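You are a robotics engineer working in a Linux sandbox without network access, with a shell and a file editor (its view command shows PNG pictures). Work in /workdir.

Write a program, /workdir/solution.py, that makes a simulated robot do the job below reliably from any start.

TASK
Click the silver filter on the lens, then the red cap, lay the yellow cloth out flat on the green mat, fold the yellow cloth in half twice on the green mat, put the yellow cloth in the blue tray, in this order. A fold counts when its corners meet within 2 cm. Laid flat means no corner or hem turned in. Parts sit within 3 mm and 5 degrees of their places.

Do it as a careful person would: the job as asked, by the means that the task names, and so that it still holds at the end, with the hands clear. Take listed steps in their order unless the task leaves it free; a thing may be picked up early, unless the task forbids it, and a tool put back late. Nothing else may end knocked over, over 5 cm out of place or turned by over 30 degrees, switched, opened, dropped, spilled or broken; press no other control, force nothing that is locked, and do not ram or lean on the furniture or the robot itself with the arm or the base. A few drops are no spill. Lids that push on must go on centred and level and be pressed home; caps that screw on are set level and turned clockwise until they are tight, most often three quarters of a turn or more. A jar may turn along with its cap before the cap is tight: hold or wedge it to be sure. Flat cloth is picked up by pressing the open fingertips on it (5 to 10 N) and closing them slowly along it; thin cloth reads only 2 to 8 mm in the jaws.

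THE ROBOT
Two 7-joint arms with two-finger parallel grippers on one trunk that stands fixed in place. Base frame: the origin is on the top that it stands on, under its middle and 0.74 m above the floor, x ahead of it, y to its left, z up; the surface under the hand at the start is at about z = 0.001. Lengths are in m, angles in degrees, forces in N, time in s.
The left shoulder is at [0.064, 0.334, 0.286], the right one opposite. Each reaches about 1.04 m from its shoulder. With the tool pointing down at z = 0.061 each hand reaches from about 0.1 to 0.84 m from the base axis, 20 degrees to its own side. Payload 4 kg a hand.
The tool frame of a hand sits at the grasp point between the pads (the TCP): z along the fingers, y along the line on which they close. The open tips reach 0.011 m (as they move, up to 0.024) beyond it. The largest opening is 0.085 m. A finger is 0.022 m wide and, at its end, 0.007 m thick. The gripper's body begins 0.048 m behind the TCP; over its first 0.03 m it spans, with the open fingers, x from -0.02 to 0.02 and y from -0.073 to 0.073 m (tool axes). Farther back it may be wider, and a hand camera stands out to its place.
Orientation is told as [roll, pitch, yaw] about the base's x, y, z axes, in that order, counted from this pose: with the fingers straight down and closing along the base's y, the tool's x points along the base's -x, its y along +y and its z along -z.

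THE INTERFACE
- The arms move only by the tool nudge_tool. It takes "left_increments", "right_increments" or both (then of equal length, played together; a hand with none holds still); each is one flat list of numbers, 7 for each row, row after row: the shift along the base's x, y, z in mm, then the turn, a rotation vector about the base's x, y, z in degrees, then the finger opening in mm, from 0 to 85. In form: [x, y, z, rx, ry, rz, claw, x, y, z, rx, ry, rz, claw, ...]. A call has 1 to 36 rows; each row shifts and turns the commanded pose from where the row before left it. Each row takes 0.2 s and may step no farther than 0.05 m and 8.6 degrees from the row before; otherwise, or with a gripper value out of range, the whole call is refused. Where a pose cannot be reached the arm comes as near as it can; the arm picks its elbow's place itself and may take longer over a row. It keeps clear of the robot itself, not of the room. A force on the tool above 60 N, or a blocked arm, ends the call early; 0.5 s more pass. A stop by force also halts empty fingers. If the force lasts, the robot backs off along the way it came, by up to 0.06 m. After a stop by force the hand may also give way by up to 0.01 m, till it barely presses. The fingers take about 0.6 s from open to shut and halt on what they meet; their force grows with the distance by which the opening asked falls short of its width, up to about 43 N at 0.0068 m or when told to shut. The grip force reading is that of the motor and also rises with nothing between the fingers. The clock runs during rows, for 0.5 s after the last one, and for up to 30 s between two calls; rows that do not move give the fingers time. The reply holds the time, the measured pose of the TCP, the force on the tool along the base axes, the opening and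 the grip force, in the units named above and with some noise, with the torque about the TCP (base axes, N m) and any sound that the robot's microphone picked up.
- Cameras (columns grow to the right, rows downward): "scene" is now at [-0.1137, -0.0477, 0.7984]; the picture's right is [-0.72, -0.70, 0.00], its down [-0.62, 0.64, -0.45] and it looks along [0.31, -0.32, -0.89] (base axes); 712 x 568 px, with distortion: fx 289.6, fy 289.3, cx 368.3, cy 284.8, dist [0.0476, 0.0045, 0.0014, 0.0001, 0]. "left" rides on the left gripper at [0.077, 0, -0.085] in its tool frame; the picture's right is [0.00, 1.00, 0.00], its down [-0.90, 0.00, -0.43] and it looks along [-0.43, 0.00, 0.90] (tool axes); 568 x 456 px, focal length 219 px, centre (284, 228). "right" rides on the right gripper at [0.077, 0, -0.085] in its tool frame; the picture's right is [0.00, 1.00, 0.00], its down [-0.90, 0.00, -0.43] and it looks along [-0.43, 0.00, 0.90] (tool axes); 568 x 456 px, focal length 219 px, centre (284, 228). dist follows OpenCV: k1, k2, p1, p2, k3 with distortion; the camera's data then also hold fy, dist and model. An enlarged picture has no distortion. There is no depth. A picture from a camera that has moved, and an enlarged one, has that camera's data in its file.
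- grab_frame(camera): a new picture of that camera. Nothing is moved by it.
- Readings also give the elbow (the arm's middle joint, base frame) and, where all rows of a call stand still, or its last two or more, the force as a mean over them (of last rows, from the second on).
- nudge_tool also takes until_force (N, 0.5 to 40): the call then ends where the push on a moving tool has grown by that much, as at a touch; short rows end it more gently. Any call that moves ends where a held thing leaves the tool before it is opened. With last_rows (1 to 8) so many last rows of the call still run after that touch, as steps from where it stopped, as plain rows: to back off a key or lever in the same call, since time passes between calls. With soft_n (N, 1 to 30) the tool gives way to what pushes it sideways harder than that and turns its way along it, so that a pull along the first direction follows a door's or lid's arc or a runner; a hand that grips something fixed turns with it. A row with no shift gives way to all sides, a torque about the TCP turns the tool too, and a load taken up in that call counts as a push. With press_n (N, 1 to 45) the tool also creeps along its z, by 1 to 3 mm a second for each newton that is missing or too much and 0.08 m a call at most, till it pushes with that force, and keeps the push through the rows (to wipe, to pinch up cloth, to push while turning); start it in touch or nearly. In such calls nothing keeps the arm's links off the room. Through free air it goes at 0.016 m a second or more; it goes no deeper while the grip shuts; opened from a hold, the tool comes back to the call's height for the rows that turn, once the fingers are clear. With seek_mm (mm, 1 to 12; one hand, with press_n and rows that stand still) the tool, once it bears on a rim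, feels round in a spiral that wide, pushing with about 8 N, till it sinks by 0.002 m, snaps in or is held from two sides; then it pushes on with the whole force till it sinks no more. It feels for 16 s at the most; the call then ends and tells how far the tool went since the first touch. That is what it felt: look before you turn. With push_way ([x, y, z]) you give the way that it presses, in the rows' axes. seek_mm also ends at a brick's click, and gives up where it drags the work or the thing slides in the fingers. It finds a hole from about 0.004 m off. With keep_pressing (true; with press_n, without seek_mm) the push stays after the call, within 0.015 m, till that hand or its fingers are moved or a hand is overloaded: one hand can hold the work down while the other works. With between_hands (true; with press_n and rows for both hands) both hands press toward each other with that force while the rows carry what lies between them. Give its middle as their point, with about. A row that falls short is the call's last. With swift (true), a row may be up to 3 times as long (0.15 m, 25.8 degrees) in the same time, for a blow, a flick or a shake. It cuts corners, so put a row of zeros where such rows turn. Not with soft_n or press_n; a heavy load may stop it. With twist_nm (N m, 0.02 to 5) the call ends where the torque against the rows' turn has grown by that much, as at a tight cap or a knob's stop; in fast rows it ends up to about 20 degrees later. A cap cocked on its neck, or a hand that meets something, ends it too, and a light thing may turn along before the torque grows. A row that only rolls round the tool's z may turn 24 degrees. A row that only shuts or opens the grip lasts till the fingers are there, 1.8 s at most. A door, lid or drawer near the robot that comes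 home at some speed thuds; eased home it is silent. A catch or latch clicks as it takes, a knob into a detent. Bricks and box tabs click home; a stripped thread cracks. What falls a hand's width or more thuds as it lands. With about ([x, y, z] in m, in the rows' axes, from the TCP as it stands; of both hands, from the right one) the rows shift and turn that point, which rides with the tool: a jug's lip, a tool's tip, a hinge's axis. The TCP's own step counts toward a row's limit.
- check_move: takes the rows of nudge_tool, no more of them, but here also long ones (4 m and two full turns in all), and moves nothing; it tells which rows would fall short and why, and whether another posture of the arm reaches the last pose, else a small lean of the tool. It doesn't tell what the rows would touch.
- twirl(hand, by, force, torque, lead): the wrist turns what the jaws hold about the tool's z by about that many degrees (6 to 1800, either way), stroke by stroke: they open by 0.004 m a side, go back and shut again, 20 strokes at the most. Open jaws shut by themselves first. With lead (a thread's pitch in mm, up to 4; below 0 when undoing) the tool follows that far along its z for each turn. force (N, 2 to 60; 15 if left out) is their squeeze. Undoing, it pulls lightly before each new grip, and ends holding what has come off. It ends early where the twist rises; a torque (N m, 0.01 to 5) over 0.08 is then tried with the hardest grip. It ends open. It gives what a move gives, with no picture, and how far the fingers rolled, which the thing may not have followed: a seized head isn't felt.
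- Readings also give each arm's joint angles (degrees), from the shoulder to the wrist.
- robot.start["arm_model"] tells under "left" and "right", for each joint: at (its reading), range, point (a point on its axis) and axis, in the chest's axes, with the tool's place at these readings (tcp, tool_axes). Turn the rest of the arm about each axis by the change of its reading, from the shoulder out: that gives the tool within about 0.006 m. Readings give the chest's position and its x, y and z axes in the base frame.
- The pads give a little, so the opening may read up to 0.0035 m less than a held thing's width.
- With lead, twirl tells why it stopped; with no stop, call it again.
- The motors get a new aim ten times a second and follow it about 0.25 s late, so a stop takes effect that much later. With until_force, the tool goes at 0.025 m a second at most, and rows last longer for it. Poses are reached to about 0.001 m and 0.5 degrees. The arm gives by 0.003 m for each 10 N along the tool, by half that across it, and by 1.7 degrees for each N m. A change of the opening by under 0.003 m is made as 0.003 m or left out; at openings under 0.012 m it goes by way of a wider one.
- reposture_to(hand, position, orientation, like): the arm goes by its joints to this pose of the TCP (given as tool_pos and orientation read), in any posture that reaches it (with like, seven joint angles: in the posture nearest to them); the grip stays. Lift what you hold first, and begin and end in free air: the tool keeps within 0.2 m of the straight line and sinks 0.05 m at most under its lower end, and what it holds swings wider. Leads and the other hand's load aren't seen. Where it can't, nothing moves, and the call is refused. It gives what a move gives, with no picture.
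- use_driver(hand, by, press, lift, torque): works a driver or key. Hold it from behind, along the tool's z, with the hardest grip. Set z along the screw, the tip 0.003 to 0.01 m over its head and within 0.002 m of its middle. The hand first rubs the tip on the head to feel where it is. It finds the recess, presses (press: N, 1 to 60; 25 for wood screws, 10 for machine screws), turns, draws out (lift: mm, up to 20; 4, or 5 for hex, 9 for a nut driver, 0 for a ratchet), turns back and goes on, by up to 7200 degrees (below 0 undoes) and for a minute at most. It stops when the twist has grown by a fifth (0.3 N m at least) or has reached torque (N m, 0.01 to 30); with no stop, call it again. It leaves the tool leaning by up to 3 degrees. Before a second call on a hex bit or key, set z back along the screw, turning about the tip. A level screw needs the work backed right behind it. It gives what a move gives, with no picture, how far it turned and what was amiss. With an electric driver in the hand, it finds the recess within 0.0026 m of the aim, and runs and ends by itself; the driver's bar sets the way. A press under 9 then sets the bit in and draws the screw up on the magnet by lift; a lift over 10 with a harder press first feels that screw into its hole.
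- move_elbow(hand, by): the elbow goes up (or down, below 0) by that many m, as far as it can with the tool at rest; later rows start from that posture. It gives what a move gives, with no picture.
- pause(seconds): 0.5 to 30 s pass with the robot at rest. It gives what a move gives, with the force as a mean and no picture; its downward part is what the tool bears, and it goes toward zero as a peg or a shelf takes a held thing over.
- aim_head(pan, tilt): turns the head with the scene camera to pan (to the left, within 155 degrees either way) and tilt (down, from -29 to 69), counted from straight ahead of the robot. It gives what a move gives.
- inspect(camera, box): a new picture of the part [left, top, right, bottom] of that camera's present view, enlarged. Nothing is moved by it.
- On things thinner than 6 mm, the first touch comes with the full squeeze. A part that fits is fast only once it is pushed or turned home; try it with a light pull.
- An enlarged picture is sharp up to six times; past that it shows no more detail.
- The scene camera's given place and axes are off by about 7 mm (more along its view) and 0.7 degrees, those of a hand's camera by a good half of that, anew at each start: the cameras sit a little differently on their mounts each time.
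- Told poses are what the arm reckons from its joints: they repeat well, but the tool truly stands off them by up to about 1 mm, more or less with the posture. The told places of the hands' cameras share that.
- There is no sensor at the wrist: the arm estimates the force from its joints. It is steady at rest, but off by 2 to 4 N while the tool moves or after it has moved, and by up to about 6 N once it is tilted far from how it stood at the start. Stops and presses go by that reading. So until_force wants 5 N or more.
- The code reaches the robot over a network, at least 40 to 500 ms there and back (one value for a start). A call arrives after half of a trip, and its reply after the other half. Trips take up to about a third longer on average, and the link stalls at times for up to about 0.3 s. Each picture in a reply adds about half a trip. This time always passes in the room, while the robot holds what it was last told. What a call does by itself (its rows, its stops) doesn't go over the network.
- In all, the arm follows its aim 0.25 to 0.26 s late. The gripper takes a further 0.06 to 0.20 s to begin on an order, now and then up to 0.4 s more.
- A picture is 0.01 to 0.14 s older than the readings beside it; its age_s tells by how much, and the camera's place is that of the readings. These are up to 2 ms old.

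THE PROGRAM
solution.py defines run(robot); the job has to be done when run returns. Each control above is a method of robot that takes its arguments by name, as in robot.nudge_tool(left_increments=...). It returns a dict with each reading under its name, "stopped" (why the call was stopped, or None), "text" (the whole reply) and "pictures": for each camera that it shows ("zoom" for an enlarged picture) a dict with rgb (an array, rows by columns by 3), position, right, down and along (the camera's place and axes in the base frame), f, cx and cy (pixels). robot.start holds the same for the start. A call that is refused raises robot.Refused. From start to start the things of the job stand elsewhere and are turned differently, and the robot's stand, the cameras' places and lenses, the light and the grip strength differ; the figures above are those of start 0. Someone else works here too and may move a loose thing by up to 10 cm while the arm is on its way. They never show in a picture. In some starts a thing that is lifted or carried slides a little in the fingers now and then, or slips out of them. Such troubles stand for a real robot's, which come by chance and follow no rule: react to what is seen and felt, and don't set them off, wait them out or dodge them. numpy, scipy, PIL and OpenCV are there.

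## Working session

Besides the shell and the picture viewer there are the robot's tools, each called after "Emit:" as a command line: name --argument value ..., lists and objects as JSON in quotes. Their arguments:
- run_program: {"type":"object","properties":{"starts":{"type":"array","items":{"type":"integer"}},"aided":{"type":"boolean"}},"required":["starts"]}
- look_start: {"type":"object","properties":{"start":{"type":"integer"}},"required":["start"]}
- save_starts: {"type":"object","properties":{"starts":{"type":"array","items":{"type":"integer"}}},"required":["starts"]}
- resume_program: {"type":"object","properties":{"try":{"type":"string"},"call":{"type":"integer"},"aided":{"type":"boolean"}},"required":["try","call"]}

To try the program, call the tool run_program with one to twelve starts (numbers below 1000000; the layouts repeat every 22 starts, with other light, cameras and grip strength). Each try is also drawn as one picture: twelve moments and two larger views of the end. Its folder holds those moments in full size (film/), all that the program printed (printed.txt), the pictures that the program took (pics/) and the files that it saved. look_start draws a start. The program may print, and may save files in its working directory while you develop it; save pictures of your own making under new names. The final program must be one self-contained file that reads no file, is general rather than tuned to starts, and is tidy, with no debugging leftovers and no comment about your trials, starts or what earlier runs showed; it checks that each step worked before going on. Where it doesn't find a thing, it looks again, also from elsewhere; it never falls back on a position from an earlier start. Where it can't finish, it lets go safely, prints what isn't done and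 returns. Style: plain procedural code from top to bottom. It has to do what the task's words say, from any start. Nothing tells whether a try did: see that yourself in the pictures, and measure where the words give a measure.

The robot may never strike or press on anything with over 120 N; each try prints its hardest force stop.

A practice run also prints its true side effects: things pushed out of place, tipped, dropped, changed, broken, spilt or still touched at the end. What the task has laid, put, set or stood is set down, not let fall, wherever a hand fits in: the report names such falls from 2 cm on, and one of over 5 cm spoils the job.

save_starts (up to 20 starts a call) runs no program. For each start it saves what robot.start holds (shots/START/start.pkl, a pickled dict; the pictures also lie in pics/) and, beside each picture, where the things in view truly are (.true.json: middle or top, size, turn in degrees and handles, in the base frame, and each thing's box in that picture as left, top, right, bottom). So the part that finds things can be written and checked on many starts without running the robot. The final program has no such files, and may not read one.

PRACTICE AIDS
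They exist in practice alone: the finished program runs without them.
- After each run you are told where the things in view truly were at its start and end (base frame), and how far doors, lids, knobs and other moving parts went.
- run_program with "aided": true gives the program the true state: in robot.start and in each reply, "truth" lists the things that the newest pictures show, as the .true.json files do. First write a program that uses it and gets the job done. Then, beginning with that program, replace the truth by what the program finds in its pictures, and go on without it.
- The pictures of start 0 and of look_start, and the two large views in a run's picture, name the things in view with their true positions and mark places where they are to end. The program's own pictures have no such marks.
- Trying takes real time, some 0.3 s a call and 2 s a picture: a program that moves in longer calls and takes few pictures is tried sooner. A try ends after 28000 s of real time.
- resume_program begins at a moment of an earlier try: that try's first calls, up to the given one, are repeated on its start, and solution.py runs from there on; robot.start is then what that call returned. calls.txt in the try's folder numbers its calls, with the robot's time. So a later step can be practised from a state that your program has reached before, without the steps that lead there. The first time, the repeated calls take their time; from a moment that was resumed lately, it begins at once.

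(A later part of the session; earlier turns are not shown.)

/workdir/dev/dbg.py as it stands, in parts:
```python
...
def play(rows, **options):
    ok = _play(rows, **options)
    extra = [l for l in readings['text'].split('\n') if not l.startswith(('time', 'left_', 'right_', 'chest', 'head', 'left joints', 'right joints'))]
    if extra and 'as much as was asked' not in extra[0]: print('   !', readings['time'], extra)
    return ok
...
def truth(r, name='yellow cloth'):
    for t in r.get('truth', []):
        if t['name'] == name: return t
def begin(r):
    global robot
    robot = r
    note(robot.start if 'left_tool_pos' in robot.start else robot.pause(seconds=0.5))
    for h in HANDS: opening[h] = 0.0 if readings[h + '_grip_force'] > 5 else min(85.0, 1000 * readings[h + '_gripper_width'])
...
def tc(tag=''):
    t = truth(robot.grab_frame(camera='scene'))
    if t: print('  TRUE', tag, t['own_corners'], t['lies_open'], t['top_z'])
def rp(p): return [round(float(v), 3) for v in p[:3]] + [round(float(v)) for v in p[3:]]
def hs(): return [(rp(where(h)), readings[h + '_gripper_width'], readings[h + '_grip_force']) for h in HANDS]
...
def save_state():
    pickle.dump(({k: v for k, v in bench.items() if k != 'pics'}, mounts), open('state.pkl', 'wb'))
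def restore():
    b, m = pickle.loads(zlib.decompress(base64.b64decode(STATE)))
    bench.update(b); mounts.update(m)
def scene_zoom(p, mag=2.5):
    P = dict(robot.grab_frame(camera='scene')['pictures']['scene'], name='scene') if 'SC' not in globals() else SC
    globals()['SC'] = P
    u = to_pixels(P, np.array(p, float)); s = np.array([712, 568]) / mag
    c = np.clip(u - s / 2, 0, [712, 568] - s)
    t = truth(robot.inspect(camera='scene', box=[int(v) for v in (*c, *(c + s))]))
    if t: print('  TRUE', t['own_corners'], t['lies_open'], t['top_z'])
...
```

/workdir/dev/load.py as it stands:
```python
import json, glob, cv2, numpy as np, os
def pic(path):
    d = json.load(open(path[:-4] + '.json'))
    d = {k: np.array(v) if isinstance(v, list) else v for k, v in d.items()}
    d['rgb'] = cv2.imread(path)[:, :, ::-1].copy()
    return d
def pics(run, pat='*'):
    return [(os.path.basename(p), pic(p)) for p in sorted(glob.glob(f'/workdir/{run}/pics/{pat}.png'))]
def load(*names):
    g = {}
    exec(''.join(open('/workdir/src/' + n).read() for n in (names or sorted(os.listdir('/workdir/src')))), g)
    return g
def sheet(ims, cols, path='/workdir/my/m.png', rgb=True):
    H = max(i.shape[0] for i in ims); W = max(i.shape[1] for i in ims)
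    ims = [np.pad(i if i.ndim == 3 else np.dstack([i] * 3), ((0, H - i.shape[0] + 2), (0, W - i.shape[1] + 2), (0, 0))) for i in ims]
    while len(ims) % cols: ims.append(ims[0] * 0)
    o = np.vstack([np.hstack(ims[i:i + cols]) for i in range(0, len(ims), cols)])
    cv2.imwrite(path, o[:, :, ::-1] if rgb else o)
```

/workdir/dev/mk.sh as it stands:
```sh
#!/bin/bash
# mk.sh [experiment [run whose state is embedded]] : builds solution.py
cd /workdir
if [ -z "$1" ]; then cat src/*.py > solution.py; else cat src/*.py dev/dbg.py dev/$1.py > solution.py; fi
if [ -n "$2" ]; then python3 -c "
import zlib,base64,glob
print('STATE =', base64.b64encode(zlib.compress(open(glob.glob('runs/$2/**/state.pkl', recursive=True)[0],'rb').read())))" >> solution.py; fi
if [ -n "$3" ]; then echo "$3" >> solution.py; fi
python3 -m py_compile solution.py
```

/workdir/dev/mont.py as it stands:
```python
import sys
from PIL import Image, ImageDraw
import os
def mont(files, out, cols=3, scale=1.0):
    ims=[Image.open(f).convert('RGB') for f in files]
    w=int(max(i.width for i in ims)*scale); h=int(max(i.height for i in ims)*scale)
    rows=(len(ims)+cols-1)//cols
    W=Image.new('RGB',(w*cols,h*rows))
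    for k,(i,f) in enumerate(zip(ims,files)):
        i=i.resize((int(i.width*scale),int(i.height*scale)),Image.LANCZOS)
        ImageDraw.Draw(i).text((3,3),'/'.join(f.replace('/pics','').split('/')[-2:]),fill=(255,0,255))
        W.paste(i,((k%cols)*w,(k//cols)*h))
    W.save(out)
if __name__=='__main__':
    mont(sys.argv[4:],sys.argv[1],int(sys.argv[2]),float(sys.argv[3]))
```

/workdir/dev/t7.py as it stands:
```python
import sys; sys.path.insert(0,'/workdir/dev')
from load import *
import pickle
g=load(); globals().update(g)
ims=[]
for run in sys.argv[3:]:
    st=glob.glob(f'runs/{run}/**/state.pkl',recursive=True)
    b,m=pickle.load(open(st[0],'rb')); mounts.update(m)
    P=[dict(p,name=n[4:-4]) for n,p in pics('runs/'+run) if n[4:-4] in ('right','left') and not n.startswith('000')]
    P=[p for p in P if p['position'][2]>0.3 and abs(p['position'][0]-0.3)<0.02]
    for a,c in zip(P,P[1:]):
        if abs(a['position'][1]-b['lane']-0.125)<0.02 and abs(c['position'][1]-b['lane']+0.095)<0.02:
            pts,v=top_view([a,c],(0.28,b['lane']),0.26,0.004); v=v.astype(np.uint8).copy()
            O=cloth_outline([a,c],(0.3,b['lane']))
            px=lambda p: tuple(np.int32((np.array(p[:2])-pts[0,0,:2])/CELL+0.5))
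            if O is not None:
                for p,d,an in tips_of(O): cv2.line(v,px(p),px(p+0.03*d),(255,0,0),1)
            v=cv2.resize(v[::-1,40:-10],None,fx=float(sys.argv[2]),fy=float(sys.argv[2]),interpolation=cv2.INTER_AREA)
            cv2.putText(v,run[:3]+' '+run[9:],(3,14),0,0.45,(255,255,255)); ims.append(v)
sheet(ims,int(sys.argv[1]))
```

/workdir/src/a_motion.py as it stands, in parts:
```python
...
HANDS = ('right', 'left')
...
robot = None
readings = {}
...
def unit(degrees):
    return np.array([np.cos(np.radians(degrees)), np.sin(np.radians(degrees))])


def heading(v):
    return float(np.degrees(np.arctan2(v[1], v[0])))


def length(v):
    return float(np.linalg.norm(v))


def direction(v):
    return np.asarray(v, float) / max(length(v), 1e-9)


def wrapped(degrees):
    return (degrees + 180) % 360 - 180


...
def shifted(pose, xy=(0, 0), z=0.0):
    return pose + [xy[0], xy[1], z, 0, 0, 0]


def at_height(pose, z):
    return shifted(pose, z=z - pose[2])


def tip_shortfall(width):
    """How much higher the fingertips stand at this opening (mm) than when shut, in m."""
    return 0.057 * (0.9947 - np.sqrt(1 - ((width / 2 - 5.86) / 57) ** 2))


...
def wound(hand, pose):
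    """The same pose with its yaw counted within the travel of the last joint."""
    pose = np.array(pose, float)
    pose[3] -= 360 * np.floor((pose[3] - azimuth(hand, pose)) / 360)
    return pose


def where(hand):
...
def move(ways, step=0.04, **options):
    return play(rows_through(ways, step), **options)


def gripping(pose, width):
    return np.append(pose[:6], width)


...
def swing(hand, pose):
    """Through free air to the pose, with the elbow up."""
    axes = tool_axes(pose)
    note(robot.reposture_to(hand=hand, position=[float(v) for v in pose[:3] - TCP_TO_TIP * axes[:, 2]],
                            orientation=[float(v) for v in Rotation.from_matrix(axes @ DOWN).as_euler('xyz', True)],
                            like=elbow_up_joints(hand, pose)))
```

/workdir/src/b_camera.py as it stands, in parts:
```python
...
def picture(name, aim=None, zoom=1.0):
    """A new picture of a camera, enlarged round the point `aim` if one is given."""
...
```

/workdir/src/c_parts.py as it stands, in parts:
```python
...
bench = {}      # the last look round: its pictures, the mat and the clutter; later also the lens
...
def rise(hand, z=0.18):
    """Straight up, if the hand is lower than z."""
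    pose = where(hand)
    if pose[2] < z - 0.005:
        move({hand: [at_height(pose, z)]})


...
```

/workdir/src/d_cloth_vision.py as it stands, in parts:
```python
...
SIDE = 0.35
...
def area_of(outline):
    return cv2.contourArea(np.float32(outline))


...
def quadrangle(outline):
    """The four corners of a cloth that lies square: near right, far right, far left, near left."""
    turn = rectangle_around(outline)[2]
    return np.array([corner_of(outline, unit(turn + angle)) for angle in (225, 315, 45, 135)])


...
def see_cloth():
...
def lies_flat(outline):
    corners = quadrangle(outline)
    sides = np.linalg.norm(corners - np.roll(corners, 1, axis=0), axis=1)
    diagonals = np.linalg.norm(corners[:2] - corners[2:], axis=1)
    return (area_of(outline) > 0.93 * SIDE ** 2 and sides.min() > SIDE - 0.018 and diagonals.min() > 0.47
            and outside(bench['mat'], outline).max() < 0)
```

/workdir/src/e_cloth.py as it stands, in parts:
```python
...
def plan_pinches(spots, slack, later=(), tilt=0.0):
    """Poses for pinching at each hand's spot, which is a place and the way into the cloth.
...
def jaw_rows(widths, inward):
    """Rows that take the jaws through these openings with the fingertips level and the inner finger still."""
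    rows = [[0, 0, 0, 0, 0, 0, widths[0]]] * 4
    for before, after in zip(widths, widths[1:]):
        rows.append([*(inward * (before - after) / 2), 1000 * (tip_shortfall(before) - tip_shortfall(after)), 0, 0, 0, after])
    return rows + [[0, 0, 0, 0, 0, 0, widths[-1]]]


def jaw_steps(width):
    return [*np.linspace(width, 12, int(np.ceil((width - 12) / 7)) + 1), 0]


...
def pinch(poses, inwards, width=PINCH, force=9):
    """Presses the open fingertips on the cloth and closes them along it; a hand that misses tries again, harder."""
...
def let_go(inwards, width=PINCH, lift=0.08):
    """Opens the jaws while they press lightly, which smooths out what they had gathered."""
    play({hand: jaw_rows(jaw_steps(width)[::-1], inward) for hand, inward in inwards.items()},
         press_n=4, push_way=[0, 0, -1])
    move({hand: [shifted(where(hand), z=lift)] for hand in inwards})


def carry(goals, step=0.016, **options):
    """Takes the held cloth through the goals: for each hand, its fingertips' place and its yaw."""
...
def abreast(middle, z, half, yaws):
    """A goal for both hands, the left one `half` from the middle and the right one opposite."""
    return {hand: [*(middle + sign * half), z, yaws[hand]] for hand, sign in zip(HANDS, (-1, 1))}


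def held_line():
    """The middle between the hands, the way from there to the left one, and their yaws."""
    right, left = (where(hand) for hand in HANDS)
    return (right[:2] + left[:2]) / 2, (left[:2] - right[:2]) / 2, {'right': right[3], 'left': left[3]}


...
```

View /workdir/my/m.png

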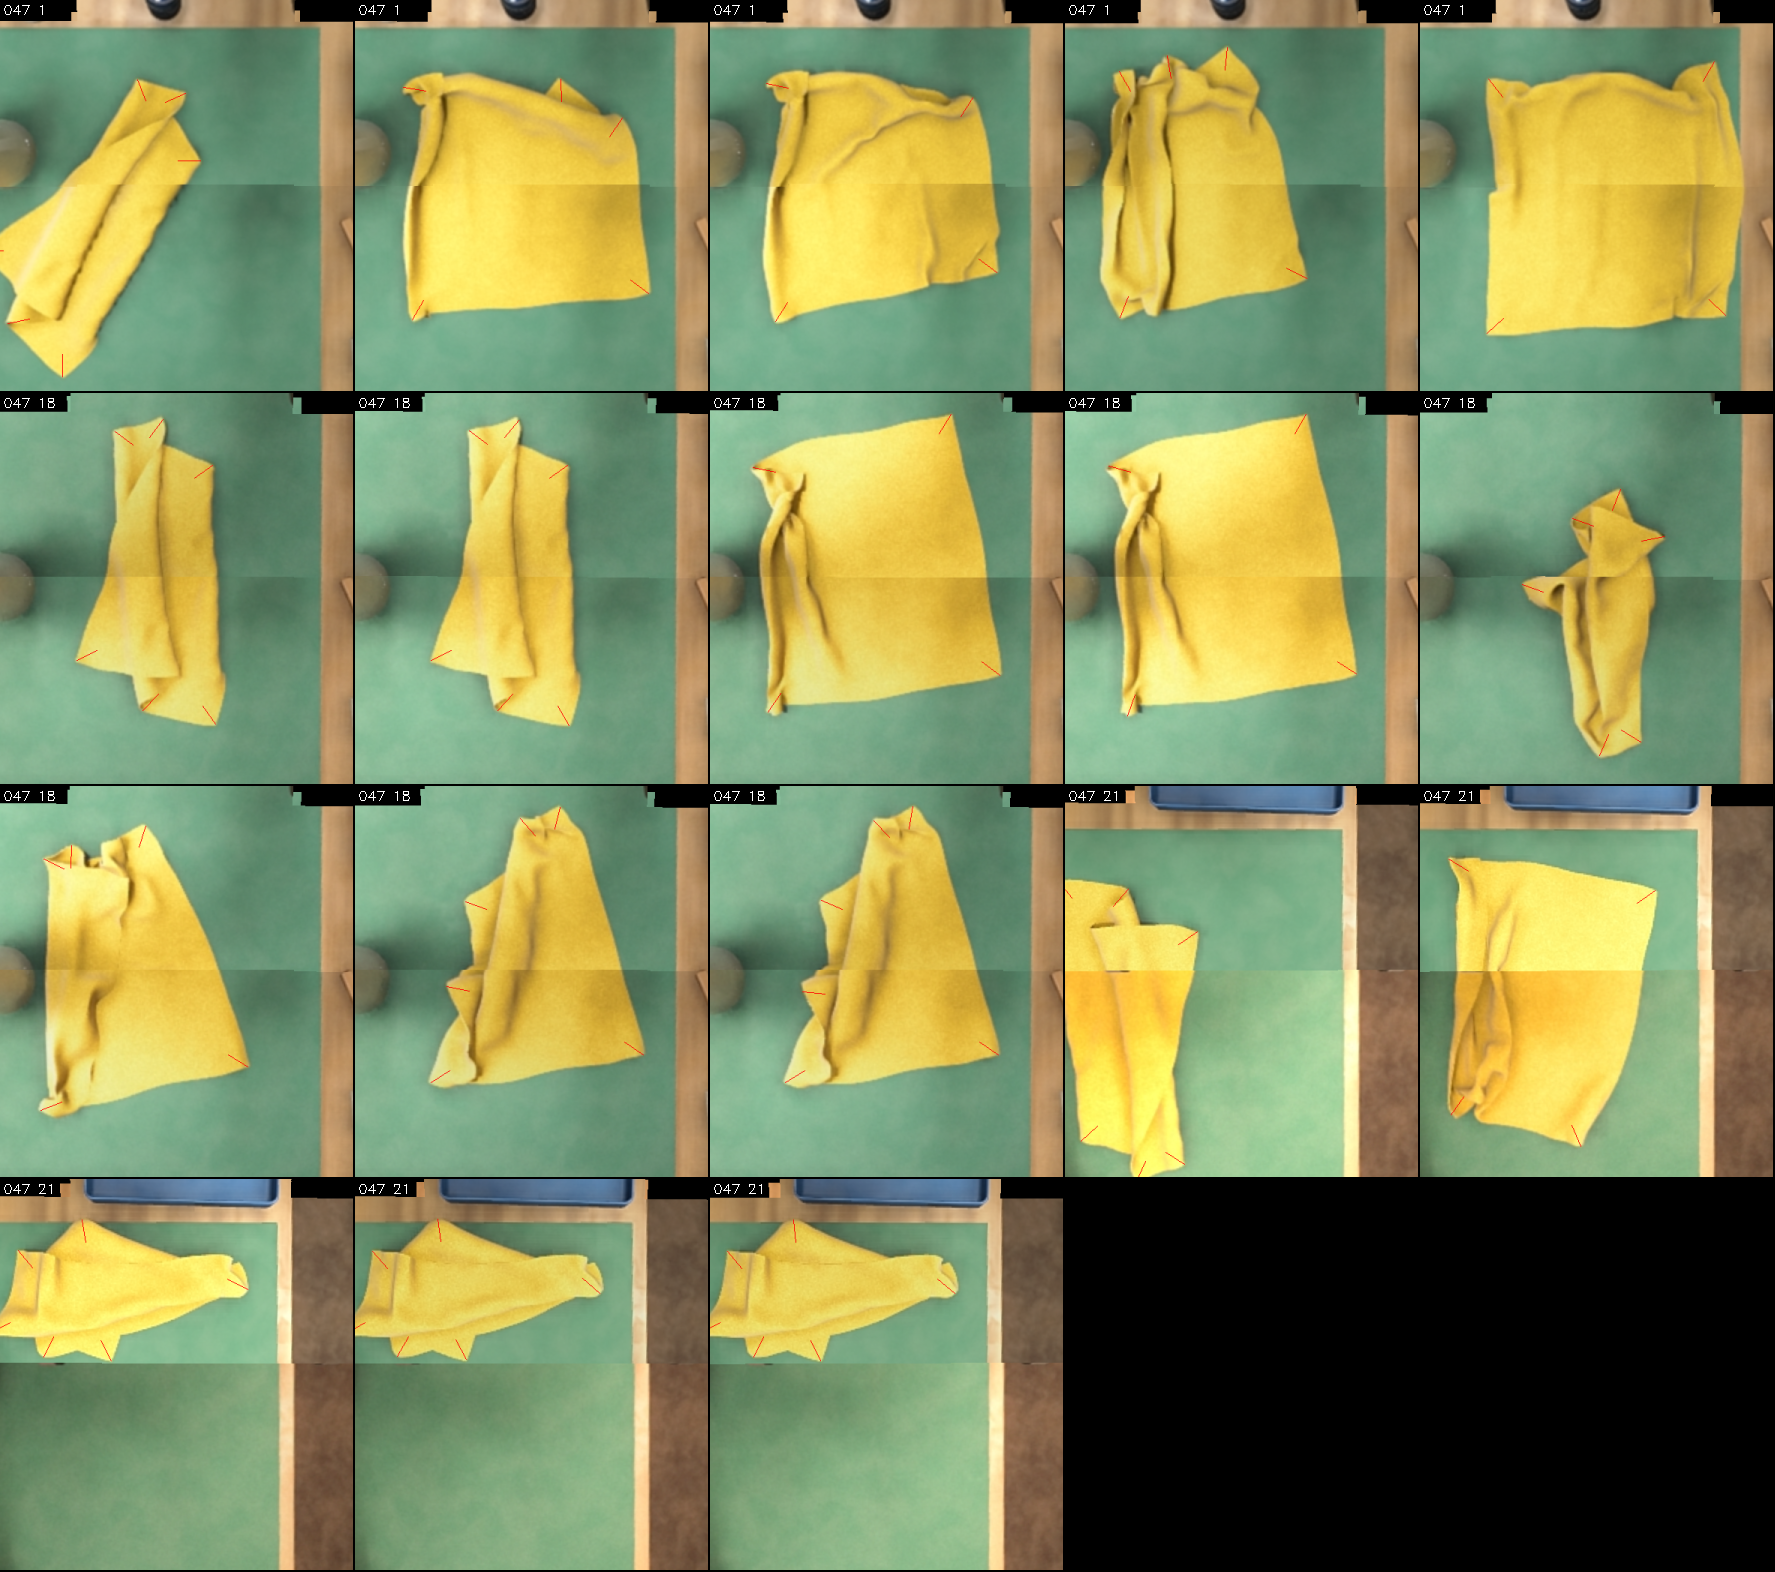

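View /workdir/my/m2.png

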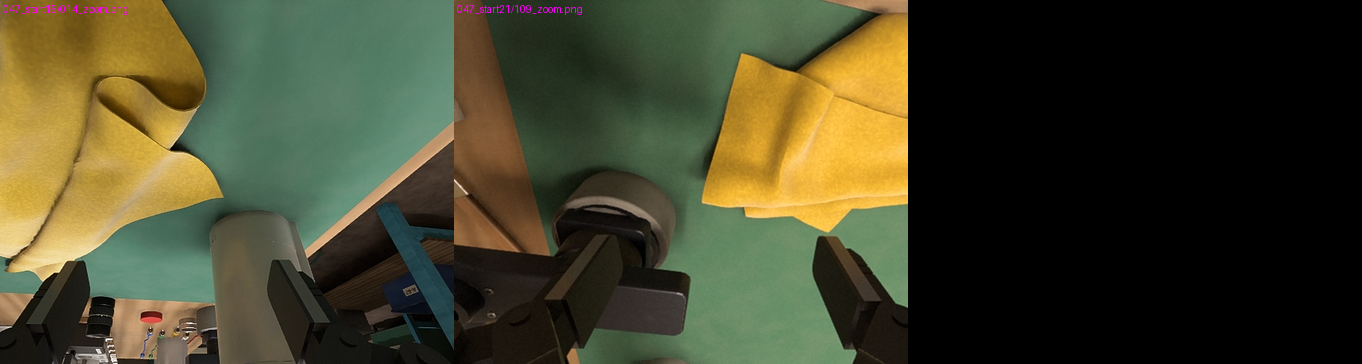

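```bash
cd /workdir && awk '$2>145 && $2<170' runs/047_start18/calls.txt | tr '\n' ';'; cat > dev/q5.py <<'E'
def tcorners():
    return np.array(truth(robot.grab_frame(camera='scene'))['own_corners'])[:, :2]
def run(r):
    begin(r); restore()
    first = True
    for kind, jaws, depth, still, force in TESTS:
        C = tcorners(); A, B = C[PAIR[0]], C[PAIR[1]]
        v = direction(B - A); u = np.array([-v[1], v[0]])
        if kind == 'diag':
            inw = {'right': direction(u + v), 'left': direction(u - v)}
            spots = {'right': (A + depth * inw['right'], inw['right']), 'left': (B + depth * inw['left'], inw['left'])}
        else:
            inw = {'right': u, 'left': u}
            spots = {'right': (A + depth * u + kind * v, u), 'left': (B + depth * u - kind * v, u)}
        poses = plan_pinches(spots, 0)[1]
        for h in HANDS:
            if first or abs(where(h)[3] - poses[h][3]) > 100:
                rise(h); swing(h, at_height(poses[h], 0.15))
        first = False
        inw = {h: inw[h] * still for h in inw}
        low = {h: gripping(shifted(poses[h], z=0.003 - tip_shortfall(jaws)), jaws) for h in HANDS}
        move({h: [p + [0, 0, z, 0, 0, 0, 0] for z in (0.06, 0.03, 0.012, 0.006, 0)] for h, p in low.items()})
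        play({h: jaw_rows(jaw_steps(jaws), inw[h]) for h in HANDS}, press_n=force, push_way=[0, 0, -1])
        W = lambda: [(readings[h + '_gripper_width'], readings[h + '_grip_force']) for h in HANDS]
        print(kind, jaws, depth, still, force, 'pinch', W())
        P = {h: where(h) for h in HANDS}
        move({h: [at_height(P[h], 0.05)] for h in HANDS}, 0.016)
        for h in HANDS: picture(h, where(h)[:3] + [0, 0, 0.012], 5)
        out = []
        for k in range(1, 7):
            ok = move({h: [shifted(at_height(P[h], 0.05), s * v * 0.002 * k)] * 3 for h, s in zip(HANDS, (-1, 1))})
            F = (np.array(readings['right_force'][:2]) - readings['left_force'][:2]) @ v / 2
            out.append((round(F), *[round(1e4 * readings[h + '_gripper_width']) for h in HANDS]))
            if not ok or F > 14: break
        print('   d %.3f' % length((P['left'] - P['right'])[:2]), out, W())
        move({h: [at_height(P[h], 0.05), at_height(P[h], 0.006)] for h in HANDS}, 0.016)
        let_go(inw, jaws)
E
dev/mk.sh q5 047_start18 "PAIR=(1,2); TESTS=[('diag',34,0.042,1,9),('diag',50,0.05,1,9),(0.015,34,0.012,1,9),(0.02,46,0.018,1,9),(0.02,46,0.035,1,9)]"
```

```text
46 145.2 s reposture_to;47 145.6 s grab_frame;48 149.2 s reposture_to;49 149.6 s grab_frame;50 153.0 s reposture_to;51 153.4 s grab_frame;52 154.8 s grab_frame;53 163.6 s reposture_to;54 164.8 s nudge_tool;55 165.2 s inspect;
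```

Emit:
resume_program --try "runs/047_start18" --call 50 --aided true

```text
start 18: the program ran to its end; ended at 313 s after 81 calls; force stops 0; side effects: none; picture: runs/048_start18/film.png
truly, at the start (base frame, m): zoom lens middle [0.27, 0.001, 0.033], turned -32.0 degrees; silver filter middle [0.131, 0.046, 0.011], turned -63.0 degrees; red cap middle [0.123, -0.033, 0.007], turned 92.0 degrees; yellow cloth middle [0.273, -0.311, 0.012], its own corners [[0.165, -0.428, 0.015], [0.347, -0.512, 0.003], [0.32, -0.197, 0.003], [0.274, -0.104, 0.01]], 43% lying open; green mat top [0.228, -0.33, 0.002], turned 90.0 degrees; lens tray top [0.137, -0.74, 0.004], turned -87.0 degrees; white stock carton middle [0.558, -0.5, 0.038], turned -84.0 degrees; white stock carton middle [0.57, -0.578, 0.038], turned -93.0 degrees; white stock carton middle [0.563, -0.14, 0.03], turned -86.0 degrees; white stock carton middle [0.558, -0.656, 0.038], turned -88.0 degrees; dusting brush middle [0.548, -0.381, 0.004], turned -65.0 degrees; dust blower middle [0.568, -0.27, 0.063], turned 90.0 degrees; white stock carton middle [0.57, -0.734, 0.038], turned -99.0 degrees
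truly, at the end (base frame, m): zoom lens middle [0.27, 0.001, 0.033], turned -32.0 degrees; silver filter middle [0.131, 0.046, 0.011], turned -63.0 degrees; red cap middle [0.123, -0.033, 0.007], turned 92.0 degrees; yellow cloth middle [0.289, -0.309, 0.009], its own corners [[0.156, -0.504, 0.008], [0.443, -0.451, 0.003], [0.317, -0.148, 0.003], [0.239, -0.199, 0.012]], 69% lying open; green mat top [0.228, -0.33, 0.002], turned 90.0 degrees; lens tray top [0.137, -0.74, 0.004], turned -87.0 degrees; white stock carton middle [0.558, -0.5, 0.038], turned -84.0 degrees; dusting brush middle [0.548, -0.381, 0.004], turned -65.0 degrees; white stock carton middle [0.57, -0.578, 0.038], turned -93.0 degrees; dust blower middle [0.568, -0.27, 0.063], turned 90.0 degrees; white stock carton middle [0.558, -0.656, 0.038], turned -88.0 degrees; white stock carton middle [0.563, -0.14, 0.03], turned -86.0 degrees; white stock carton middle [0.57, -0.734, 0.038], turned -99.0 degrees; blue tray middle [0.137, -0.74, 0.014], turned -87.0 degrees; blue patch plug middle [0.138, 0.195, 0.008], turned -25.0 degrees; yellow patch plug middle [0.068, 0.175, 0.008], turned -25.0 degrees
diag 34 0.042 1 9 pinch [(0.0024, 23.8), (0.0016, 1.5)]
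   d 0.270 [(1, 24, 8), (0, 24, 8), (1, 24, 8), (1, 24, 8), (1, 24, 8), (1, 24, 8)] [(0.0024, 23.9), (0.0008, 0.0)]
diag 50 0.05 1 9 pinch [(0.0024, 3.2), (0.0024, 4.1)]
   d 0.231 [(1, 24, 24), (2, 24, 24), (4, 27, 24), (6, 27, 27), (7, 35, 32), (4, 32, 32)] [(0.0032, 4.8), (0.0032, 4.9)]
0.015 34 0.012 1 9 pinch [(0.0035, 5.7), (0.0027, 4.0)]
   d 0.287 [(0, 32, 32), (0, 32, 32), (1, 32, 32), (3, 32, 32), (4, 32, 32), (5, 32, 32)] [(0.0032, 5.7), (0.0032, 4.9)]
0.02 46 0.018 1 9 pinch [(0.0032, 9.5), (0.0027, 4.3)]
   d 0.290 [(1, 35, 27), (2, 35, 27), (1, 35, 27), (1, 35, 27), (2, 35, 27), (2, 35, 27)] [(0.0035, 8.8), (0.0027, 3.2)]
0.02 46 0.035 1 9 pinch [(0.0049, 7.0), (0.0024, 7.1)]
   d 0.280 [(0, 27, 24), (2, 27, 24), (4, 27, 24), (5, 27, 24), (6, 27, 24), (5, 27, 24)] [(0.0027, 2.7), (0.0024, 7.4)]
```

```bash
cd /workdir && python3 dev/mont.py my/m.png 6 0.5 runs/048_start18/pics/*zoom.png
```

```text
(no output)
```

View /workdir/my/m.png

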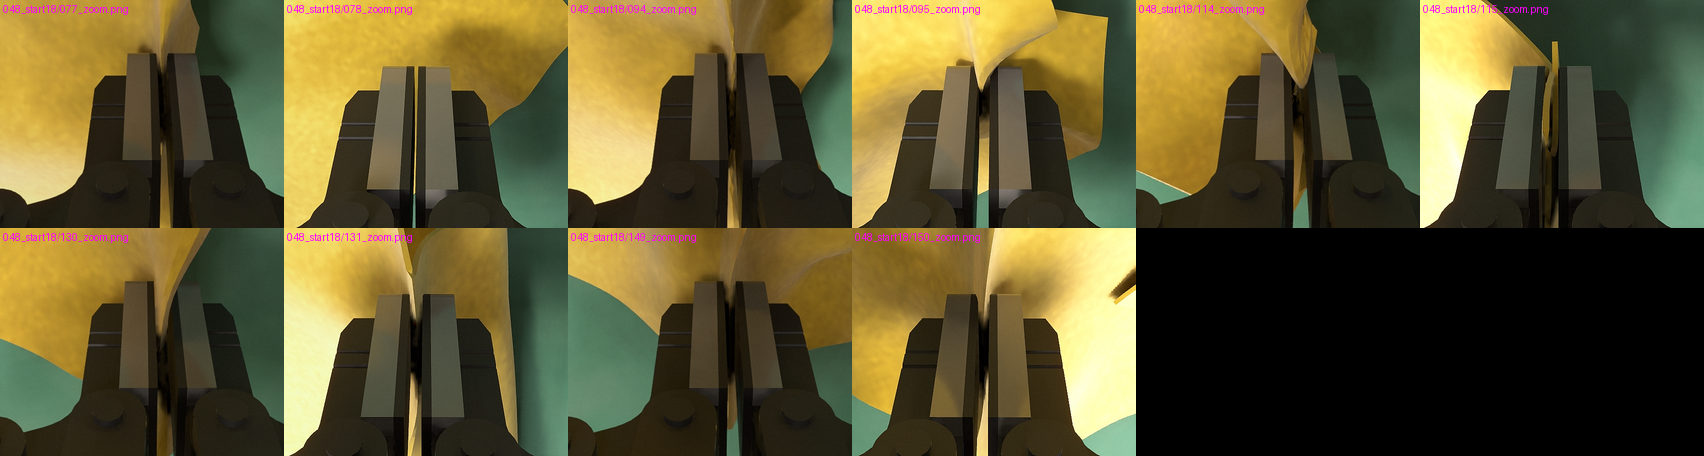

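```bash
cd /workdir && awk '$2>128 && $2<150' runs/047_start21/calls.txt | tr '\n' ';'; cat > dev/q6.py <<'E'
def tcorners():
    return np.array(truth(robot.grab_frame(camera='scene'))['own_corners'])[:, :2]
def sweep(u, z, by=0.05):
    P = {h: where(h) for h in HANDS}
    move({h: [gripping(shifted(P[h], 0.004 * u), 12), gripping(shifted(P[h], 0.013 * u), 26), at_height(shifted(P[h], by * u), z), at_height(shifted(P[h], by * u), 0.07)] for h in HANDS}, 0.009)
def run(r):
    begin(r); restore()
    lane, far = bench['lane'], bench['far']
    C = tcorners(); A, B = C[PAIR[0]], C[PAIR[1]]
    v = direction(B - A); u = np.array([-v[1], v[0]]); turn = wrapped(90 - heading(v))
    inw = {'right': u, 'left': u}
    spots = {'right': (A + 0.013 * u + 0.016 * v, u), 'left': (B + 0.013 * u - 0.016 * v, u)}
    track = [(0.3, 0.3), (far - 0.345, 0.36), (far - 0.345, 0.335), (far - 0.2, 0.2), (far - 0.031, 0.01)]
    later = [({hand: [x, lane + sign * 0.158, z] for hand, sign in zip(HANDS, (-1, 1))}, turn) for x, z in (track[1], track[-1])]
    cost, poses = plan_pinches(spots, 0, later); print(cost, [rp(p) for p in poses.values()])
    for h in HANDS:
        rise(h); swing(h, at_height(poses[h], 0.15))
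    pinch(poses, inw, 36); print(hs())
    middle, half, yaws = held_line()
    carry([abreast(middle, 0.08, half, yaws)])
    if length(half) < 0.158: carry([abreast(middle, 0.08, direction(half) * 0.158, yaws)], 0.003, until_force=7)
    half = np.array([0, length(held_line()[1]) - 0.001]); print(half)
    yaws = {hand: yaw + turn for hand, yaw in yaws.items()}
    carry([abreast(np.array([x, lane]), z, half, yaws) for x, z in track[:3]]); print(hs())
    scene_zoom([0.15, lane, 0.2], 1.7)
    carry([abreast(np.array([x, lane]), z, half, yaws) for x, z in track[3:]]); print(hs())
    scene_zoom([0.3, lane, 0.0], 2.5)
    sweep(np.array([1.0, 0]), 0.008, 0.04)
    O = see_cloth(); tc(); print(area_of(O) / SIDE ** 2, lies_flat(O), quadrangle(O)); save_state()
E
dev/mk.sh q6 047_start18 "PAIR=(1,2)"
```

```text
37 136.9 s reposture_to;38 137.1 s grab_frame;39 138.0 s grab_frame;40 146.7 s reposture_to;41 147.8 s nudge_tool;42 148.0 s inspect;
```

Emit:
resume_program --try "runs/047_start18" --call 50 --aided true

```text
start 18: the program ran to its end; ended at 225 s after 21 calls; force stops 0; side effects: none; picture: runs/049_start18/film.png
truly, at the start (base frame, m): zoom lens middle [0.27, 0.001, 0.033], turned -32.0 degrees; silver filter middle [0.131, 0.046, 0.011], turned -63.0 degrees; red cap middle [0.123, -0.033, 0.007], turned 92.0 degrees; yellow cloth middle [0.273, -0.311, 0.012], its own corners [[0.165, -0.428, 0.015], [0.347, -0.512, 0.003], [0.32, -0.197, 0.003], [0.274, -0.104, 0.01]], 43% lying open; green mat top [0.228, -0.33, 0.002], turned 90.0 degrees; lens tray top [0.137, -0.74, 0.004], turned -87.0 degrees; white stock carton middle [0.558, -0.5, 0.038], turned -84.0 degrees; white stock carton middle [0.57, -0.578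, 0.038], turned -93.0 degrees; white stock carton middle [0.563, -0.14, 0.03], turned -86.0 degrees; white stock carton middle [0.558, -0.656, 0.038], turned -88.0 degrees; dusting brush middle [0.548, -0.381, 0.004], turned -65.0 degrees; dust blower middle [0.568, -0.27, 0.063], turned 90.0 degrees; white stock carton middle [0.57, -0.734, 0.038], turned -99.0 degrees
truly, at the end (base frame, m): zoom lens middle [0.27, 0.001, 0.033], turned -32.0 degrees; silver filter middle [0.131, 0.046, 0.011], turned -63.0 degrees; red cap middle [0.123, -0.033, 0.007], turned 92.0 degrees; yellow cloth middle [0.298, -0.331, 0.005], its own corners [[0.118, -0.513, 0.01], [0.451, -0.505, 0.003], [0.455, -0.158, 0.003], [0.12, -0.161, 0.003]], 95% lying open; green mat top [0.228, -0.33, 0.002], turned 90.0 degrees; lens tray top [0.137, -0.74, 0.004], turned -87.0 degrees; wiring chart middle [0.517, 0.415, 0.133], turned -90.0 degrees; white stock carton middle [0.558, -0.5, 0.038], turned -84.0 degrees; blue patch plug middle [0.138, 0.195, 0.008], turned -25.0 degrees; dusting brush middle [0.548, -0.381, 0.004], turned -65.0 degrees; dust blower middle [0.568, -0.27, 0.063], turned 90.0 degrees; green patch plug middle [0.103, 0.22, 0.008], turned -25.0 degrees; white stock carton middle [0.57, -0.578, 0.038], turned -93.0 degrees; yellow patch plug middle [0.068, 0.175, 0.008], turned -25.0 degrees
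0.0 [[0.431, -0.431, 0.002, 281, 0, 0], [0.37, -0.117, 0.002, 101, 0, 0]]
[([0.416, -0.434, 0.003, 281, 0, 0], 0.0032, 4.9), ([0.357, -0.121, 0.004, 101, 0, 0], 0.0027, 6.0)]
[0.     0.1591]
[([0.124, -0.487, 0.334, 270, -4, -2], 0.0027, 3.6), ([0.123, -0.17, 0.335, 92, -4, -1], 0.0027, 5.5)]
  TRUE [[0.104, -0.512, 0.005], [0.125, -0.503, 0.336], [0.123, -0.155, 0.334], [0.114, -0.162, 0.005]] 0.11 0.349
[([0.437, -0.489, 0.009, 270, 0, 0], 0.0027, 3.9), ([0.437, -0.171, 0.009, 90, 0, 0], 0.0027, 5.4)]
  TRUE [[0.111, -0.509, 0.01], [0.437, -0.506, 0.011], [0.437, -0.157, 0.01], [0.113, -0.164, 0.003]] 0.94 0.027
  TRUE  [[0.118, -0.513, 0.01], [0.451, -0.505, 0.003], [0.455, -0.158, 0.003], [0.12, -0.161, 0.003]] 0.95 0.03
0.9857897945615275 True [[ 0.1143 -0.5123]
 [ 0.4646 -0.5104]
 [ 0.468  -0.1564]
 [ 0.1222 -0.16  ]]
```

```bash
cd /workdir && python3 dev/t7.py 1 1 049_start18 && cp my/m.png my/a.png && python3 dev/mont.py my/m.png 3 0.8 runs/049_start18/pics/*zoom.png my/a.png
```

```text
(no output)
```

View /workdir/my/m.png

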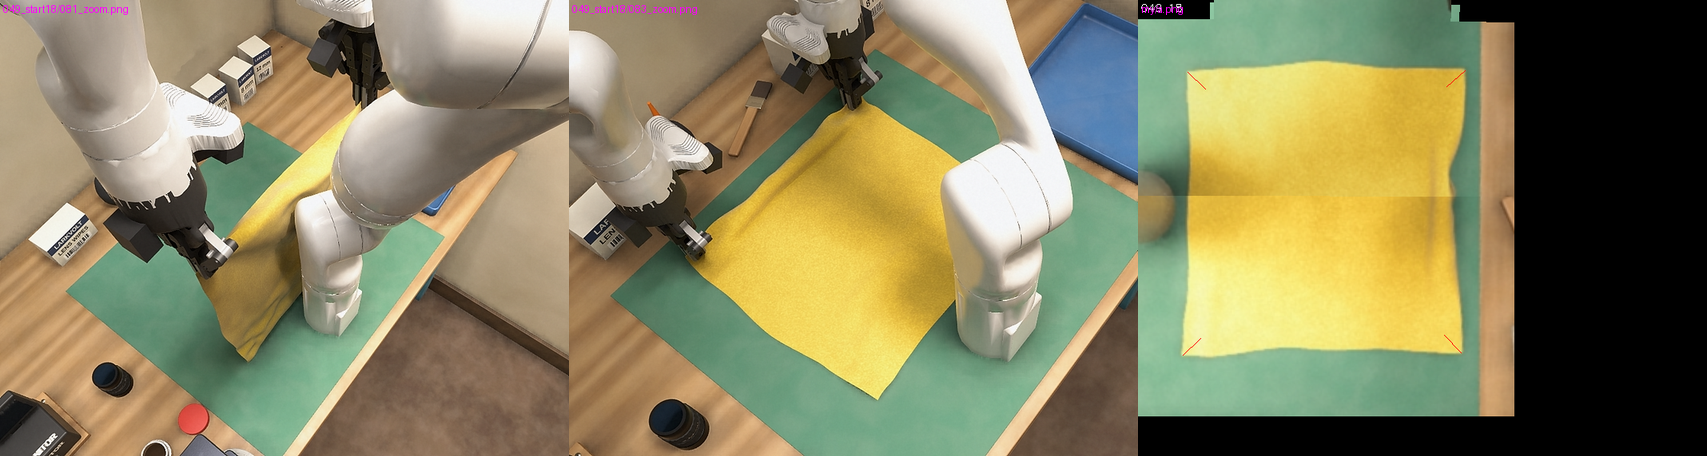

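```bash
cd /workdir && tail -22 runs/049_start18/calls.txt | tr '\n' ';'; cat > dev/q7.py <<'E'
def run(r):
    begin(r); restore()
    C = np.array(truth(robot.grab_frame(camera='scene'))['own_corners'])
    for k, yaw in ((1, 90), (2, 270)):
        p = C[k]
        pose = wound('right', [p[0], p[1] + (-0.05 if yaw == 90 else 0.05), 0.03, yaw, *(20 * unit(yaw))])
        rise('right'); swing('right', at_height(pose, 0.15)); move({'right': [pose]})
        picture('right', p, 4)
E
dev/mk.sh q7 049_start18
```

```text
50 153.0 s reposture_to;51 153.4 s grab_frame;52 163.7 s reposture_to;53 167.6 s reposture_to;54 169.7 s nudge_tool;55 172.6 s nudge_tool;56 174.8 s nudge_tool;57 182.8 s nudge_tool;58 183.1 s grab_frame;59 183.7 s inspect;60 192.1 s nudge_tool;61 192.4 s inspect;62 196.2 s nudge_tool;63 197.8 s nudge_tool;64 201.7 s reposture_to;65 203.1 s nudge_tool;66 204.8 s nudge_tool;67 218.7 s reposture_to;68 219.1 s grab_frame;69 222.7 s reposture_to;70 223.0 s grab_frame;71 224.2 s grab_frame;
```

Emit:
resume_program --try "runs/049_start18" --call 70 --aided true

```text
start 18: the program ran to its end; ended at 240 s after 8 calls; force stops 0; side effects: none; picture: runs/050_start18/film.png
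truly, at the start (base frame, m): zoom lens middle [0.27, 0.001, 0.033], turned -32.0 degrees; silver filter middle [0.131, 0.046, 0.011], turned -63.0 degrees; red cap middle [0.123, -0.033, 0.007], turned 92.0 degrees; yellow cloth middle [0.273, -0.311, 0.012], its own corners [[0.165, -0.428, 0.015], [0.347, -0.512, 0.003], [0.32, -0.197, 0.003], [0.274, -0.104, 0.01]], 43% lying open; green mat top [0.228, -0.33, 0.002], turned 90.0 degrees; lens tray top [0.137, -0.74, 0.004], turned -87.0 degrees; white stock carton middle [0.558, -0.5, 0.038], turned -84.0 degrees; white stock carton middle [0.57, -0.578, 0.038], turned -93.0 degrees; white stock carton middle [0.563, -0.14, 0.03], turned -86.0 degrees; white stock carton middle [0.558, -0.656, 0.038], turned -88.0 degrees; dusting brush middle [0.548, -0.381, 0.004], turned -65.0 degrees; dust blower middle [0.568, -0.27, 0.063], turned 90.0 degrees; white stock carton middle [0.57, -0.734, 0.038], turned -99.0 degrees
truly, at the end (base frame, m): zoom lens middle [0.27, 0.001, 0.033], turned -32.0 degrees; silver filter middle [0.131, 0.046, 0.011], turned -63.0 degrees; red cap middle [0.123, -0.033, 0.007], turned 92.0 degrees; yellow cloth middle [0.298, -0.331, 0.005], its own corners [[0.118, -0.513, 0.01], [0.451, -0.505, 0.003], [0.455, -0.158, 0.003], [0.12, -0.161, 0.003]], 95% lying open; green mat top [0.228, -0.33, 0.002], turned 90.0 degrees; lens tray top [0.137, -0.74, 0.004], turned -87.0 degrees; white stock carton middle [0.563, -0.14, 0.03], turned -86.0 degrees; dust blower middle [0.568, -0.27, 0.063], turned 90.0 degrees; dusting brush middle [0.548, -0.381, 0.004], turned -65.0 degrees; wiring chart middle [0.517, 0.415, 0.133], turned -90.0 degrees; blue patch plug middle [0.138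, 0.195, 0.008], turned -25.0 degrees; white stock carton middle [0.558, -0.5, 0.038], turned -84.0 degrees; green patch plug middle [0.103, 0.22, 0.008], turned -25.0 degrees; yellow patch plug middle [0.068, 0.175, 0.008], turned -25.0 degrees
```

```bash
cd /workdir && python3 dev/mont.py my/m.png 3 0.9 runs/050_start18/pics/*zoom.png
```

```text
(no output)
```

View /workdir/my/m.png

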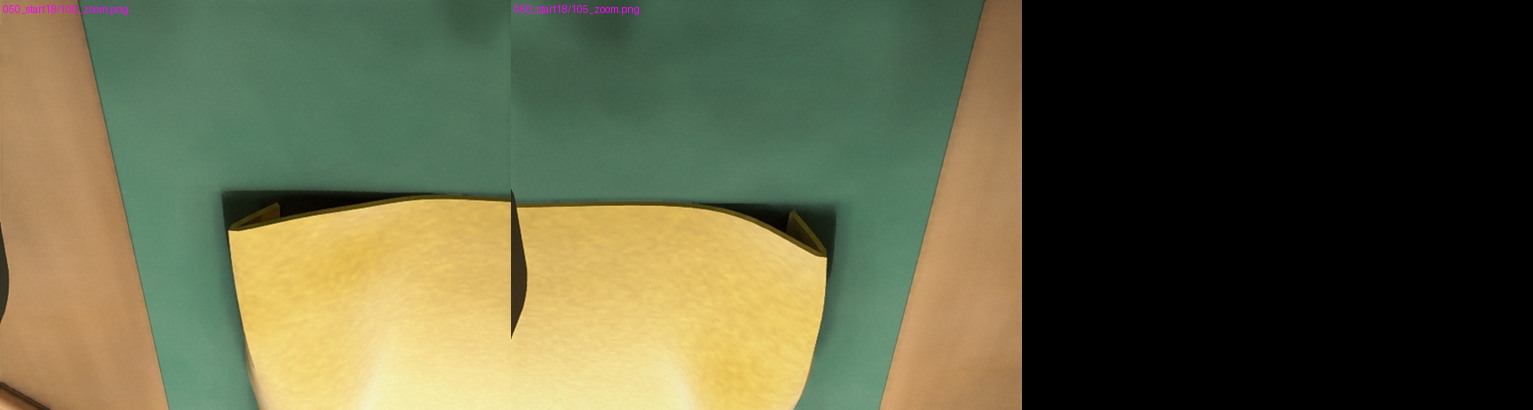

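```bash
cd /workdir && cat > dev/q6.py <<'E'
def tcorners():
    return np.array(truth(robot.grab_frame(camera='scene'))['own_corners'])[:, :2]
def run(r):
    begin(r); restore()
    lane, far = bench['lane'], bench['far'] + 0.005
    C = tcorners(); A, B = C[PAIR[0]], C[PAIR[1]]
    v = direction(B - A); u = np.array([-v[1], v[0]]); turn = wrapped(90 - heading(v))
    inw = {'right': u, 'left': u}; d = TAIL + JW / 2000; bite = TAIL + JW / 1000
    spots = {'right': (A + d * u + 0.016 * v, u), 'left': (B + d * u - 0.016 * v, u)}
    x0 = max(far - 0.352, 0.09)
    track = [(0.3, 0.3), (x0, 0.39 - bite), (x0, 0.365 - bite), (far - bite - 0.02, 0.04), (far - bite + 0.003, 0.02), (far - bite, 0.005)]
    later = [({hand: [x, lane + sign * 0.158, z] for hand, sign in zip(HANDS, (-1, 1))}, turn) for x, z in (track[1], track[-1])]
    cost, poses = plan_pinches(spots, 0, later); print(cost, [rp(p) for p in poses.values()])
    for h in HANDS:
        rise(h); swing(h, at_height(poses[h], 0.15))
    pinch(poses, inw, JW); print(hs())
    middle, half, yaws = held_line()
    carry([abreast(middle, 0.08, half, yaws)])
    if length(half) < 0.158: carry([abreast(middle, 0.08, direction(half) * 0.158, yaws)], 0.003, until_force=7)
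    half = np.array([0, length(held_line()[1]) - 0.001]); print(half)
    yaws = {hand: yaw + turn for hand, yaw in yaws.items()}
    carry([abreast(np.array([x, lane]), z, half, yaws) for x, z in track[:3]]); tc()
    carry([abreast(np.array([x, lane]), z, half, yaws) for x, z in track[3:]]); print(hs()); tc()
    let_go({h: np.array([-1.0, 0]) for h in HANDS}, JW + EXTRA)
    for h in HANDS: picture(h, where(h)[:3] * [1, 1, 0], 3)
    O = see_cloth(); tc(); print(area_of(O) / SIDE ** 2, lies_flat(O), quadrangle(O).round(3).tolist()); save_state()
E
dev/mk.sh q6 047_start18 "PAIR=(1,2); TAIL=0.014; JW=48; EXTRA=6"
```

```text
(no output)
```

Emit:
resume_program --try "runs/047_start18" --call 50 --aided true

```text
start 18: the program ran to its end; ended at 225 s after 23 calls; force stops 0; side effects: none; picture: runs/051_start18/film.png
truly, at the start (base frame, m): zoom lens middle [0.27, 0.001, 0.033], turned -32.0 degrees; silver filter middle [0.131, 0.046, 0.011], turned -63.0 degrees; red cap middle [0.123, -0.033, 0.007], turned 92.0 degrees; yellow cloth middle [0.273, -0.311, 0.012], its own corners [[0.165, -0.428, 0.015], [0.347, -0.512, 0.003], [0.32, -0.197, 0.003], [0.274, -0.104, 0.01]], 43% lying open; green mat top [0.228, -0.33, 0.002], turned 90.0 degrees; lens tray top [0.137, -0.74, 0.004], turned -87.0 degrees; white stock carton middle [0.558, -0.5, 0.038], turned -84.0 degrees; white stock carton middle [0.57, -0.578, 0.038], turned -93.0 degrees; white stock carton middle [0.563, -0.14, 0.03], turned -86.0 degrees; white stock carton middle [0.558, -0.656, 0.038], turned -88.0 degrees; dusting brush middle [0.548, -0.381, 0.004], turned -65.0 degrees; dust blower middle [0.568, -0.27, 0.063], turned 90.0 degrees; white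 stock carton middle [0.57, -0.734, 0.038], turned -99.0 degrees
truly, at the end (base frame, m): zoom lens middle [0.27, 0.001, 0.033], turned -32.0 degrees; silver filter middle [0.131, 0.046, 0.011], turned -63.0 degrees; red cap middle [0.123, -0.033, 0.007], turned 92.0 degrees; yellow cloth middle [0.302, -0.328, 0.004], its own corners [[0.119, -0.506, 0.01], [0.444, -0.506, 0.003], [0.462, -0.157, 0.003], [0.132, -0.153, 0.003]], 93% lying open; green mat top [0.228, -0.33, 0.002], turned 90.0 degrees; lens tray top [0.137, -0.74, 0.004], turned -87.0 degrees; wiring chart middle [0.517, 0.415, 0.133], turned -90.0 degrees; white stock carton middle [0.558, -0.5, 0.038], turned -84.0 degrees; dusting brush middle [0.548, -0.381, 0.004], turned -65.0 degrees; blue patch plug middle [0.138, 0.195, 0.008], turned -25.0 degrees; dust blower middle [0.568, -0.27, 0.063], turned 90.0 degrees; green patch plug middle [0.103, 0.22, 0.008], turned -25.0 degrees; white stock carton middle [0.57, -0.578, 0.038], turned -93.0 degrees; yellow patch plug middle [0.068, 0.175, 0.008], turned -25.0 degrees
6.497811347347549e-06 [[0.407, -0.436, 0.002, 281, 0, 0], [0.346, -0.122, 0.002, 101, 0, 0]]
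[([0.387, -0.44, 0.003, 281, 1, 0], 0.0027, 4.6), ([0.327, -0.127, 0.004, 101, 1, 0], 0.0024, 24.1)]
[0.     0.1592]
  TRUE  [[0.103, -0.51, 0.003], [0.128, -0.506, 0.272], [0.137, -0.156, 0.277], [0.123, -0.161, 0.004]] 0.09 0.315
[([0.412, -0.489, 0.006, 270, 0, 0], 0.0027, 4.2), ([0.411, -0.172, 0.007, 90, 0, 0], 0.0024, 23.7)]
  TRUE  [[0.116, -0.515, 0.011], [0.413, -0.506, 0.003], [0.412, -0.156, 0.003], [0.117, -0.163, 0.003]] 0.87 0.023
  TRUE  [[0.119, -0.506, 0.01], [0.444, -0.506, 0.003], [0.462, -0.157, 0.003], [0.132, -0.153, 0.003]] 0.93 0.018
0.9611375003446165 True [[0.117, -0.506], [0.456, -0.508], [0.478, -0.158], [0.134, -0.152]]
```

```bash
cd /workdir && dev/mk.sh q6 047_start21 "PAIR=(2,1); TAIL=0.014; JW=48; EXTRA=6"
```

```text
(no output)
```

Emit:
resume_program --try "runs/047_start21" --call 37 --aided true

```text
start 21: the program ran to its end; ended at 201 s after 26 calls; force stops 0; side effects: none; picture: runs/052_start21/film.png
truly, at the start (base frame, m): zoom lens middle [0.221, -0.414, 0.033], turned -91.0 degrees; silver filter middle [0.351, -0.466, 0.011], turned 24.0 degrees; red cap middle [0.262, -0.517, 0.007], turned 67.0 degrees; yellow cloth middle [0.142, -0.064, 0.012], its own corners [[0.24, 0.064, 0.015], [0.051, 0.131, 0.003], [0.105, -0.181, 0.003], [0.16, -0.269, 0.011]], 43% lying open; green mat top [0.172, -0.07, 0.002], turned -90.0 degrees; lens tray top [0.306, 0.344, 0.004], turned 88.0 degrees; red patch plug middle [0.402, -0.585, 0.008], turned 155.0 degrees; white patch plug middle [0.367, -0.63, 0.008], turned 155.0 degrees; yellow patch plug middle [0.332, -0.575, 0.008], turned 155.0 degrees; green patch plug middle [0.297, -0.62, 0.008], turned 155.0 degrees; blue patch plug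 middle [0.262, -0.595, 0.008], turned 155.0 degrees
truly, at the end (base frame, m): zoom lens middle [0.221, -0.414, 0.033], turned -91.0 degrees; silver filter middle [0.351, -0.466, 0.011], turned 24.0 degrees; red cap middle [0.262, -0.517, 0.007], turned 67.0 degrees; yellow cloth middle [0.256, -0.01, 0.005], its own corners [[0.095, 0.176, 0.003], [0.372, 0.166, 0.016], [0.337, -0.181, 0.011], [0.084, -0.179, 0.003]], 84% lying open; green mat top [0.172, -0.07, 0.002], turned -90.0 degrees; lens tray top [0.306, 0.344, 0.004], turned 88.0 degrees; blue tray middle [0.306, 0.344, 0.014], turned 88.0 degrees
0.1290180063227887 [[0.238, -0.187, 0.002, 252, -2, -6], [0.336, 0.114, 0.002, 72, 0, 0]]
[([0.217, -0.179, 0.005, 252, -2, -5], 0.0065, 12.5), ([0.315, 0.12, 0.004, 72, 0, 0], 0.0027, 8.0)]
[0.     0.1565]
  TRUE  [[0.086, 0.173, 0.005], [0.098, 0.166, 0.275], [0.092, -0.178, 0.252], [0.092, -0.179, 0.01]] 0.11 0.318
[([0.357, -0.159, 0.006, 270, 0, 0], 0.0013, 33.8), ([0.354, 0.154, 0.006, 90, 0, 4], 0.0027, 8.1)]
  TRUE  [[0.095, 0.176, 0.003], [0.354, 0.167, 0.003], [0.336, -0.18, 0.003], [0.084, -0.179, 0.003]] 0.8 0.032
  TRUE  [[0.095, 0.176, 0.003], [0.372, 0.166, 0.016], [0.337, -0.181, 0.011], [0.084, -0.179, 0.003]] 0.84 0.024
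0.868933730614002 False [[0.083, -0.177], [0.378, -0.183], [0.399, 0.165], [0.094, 0.178]]
```

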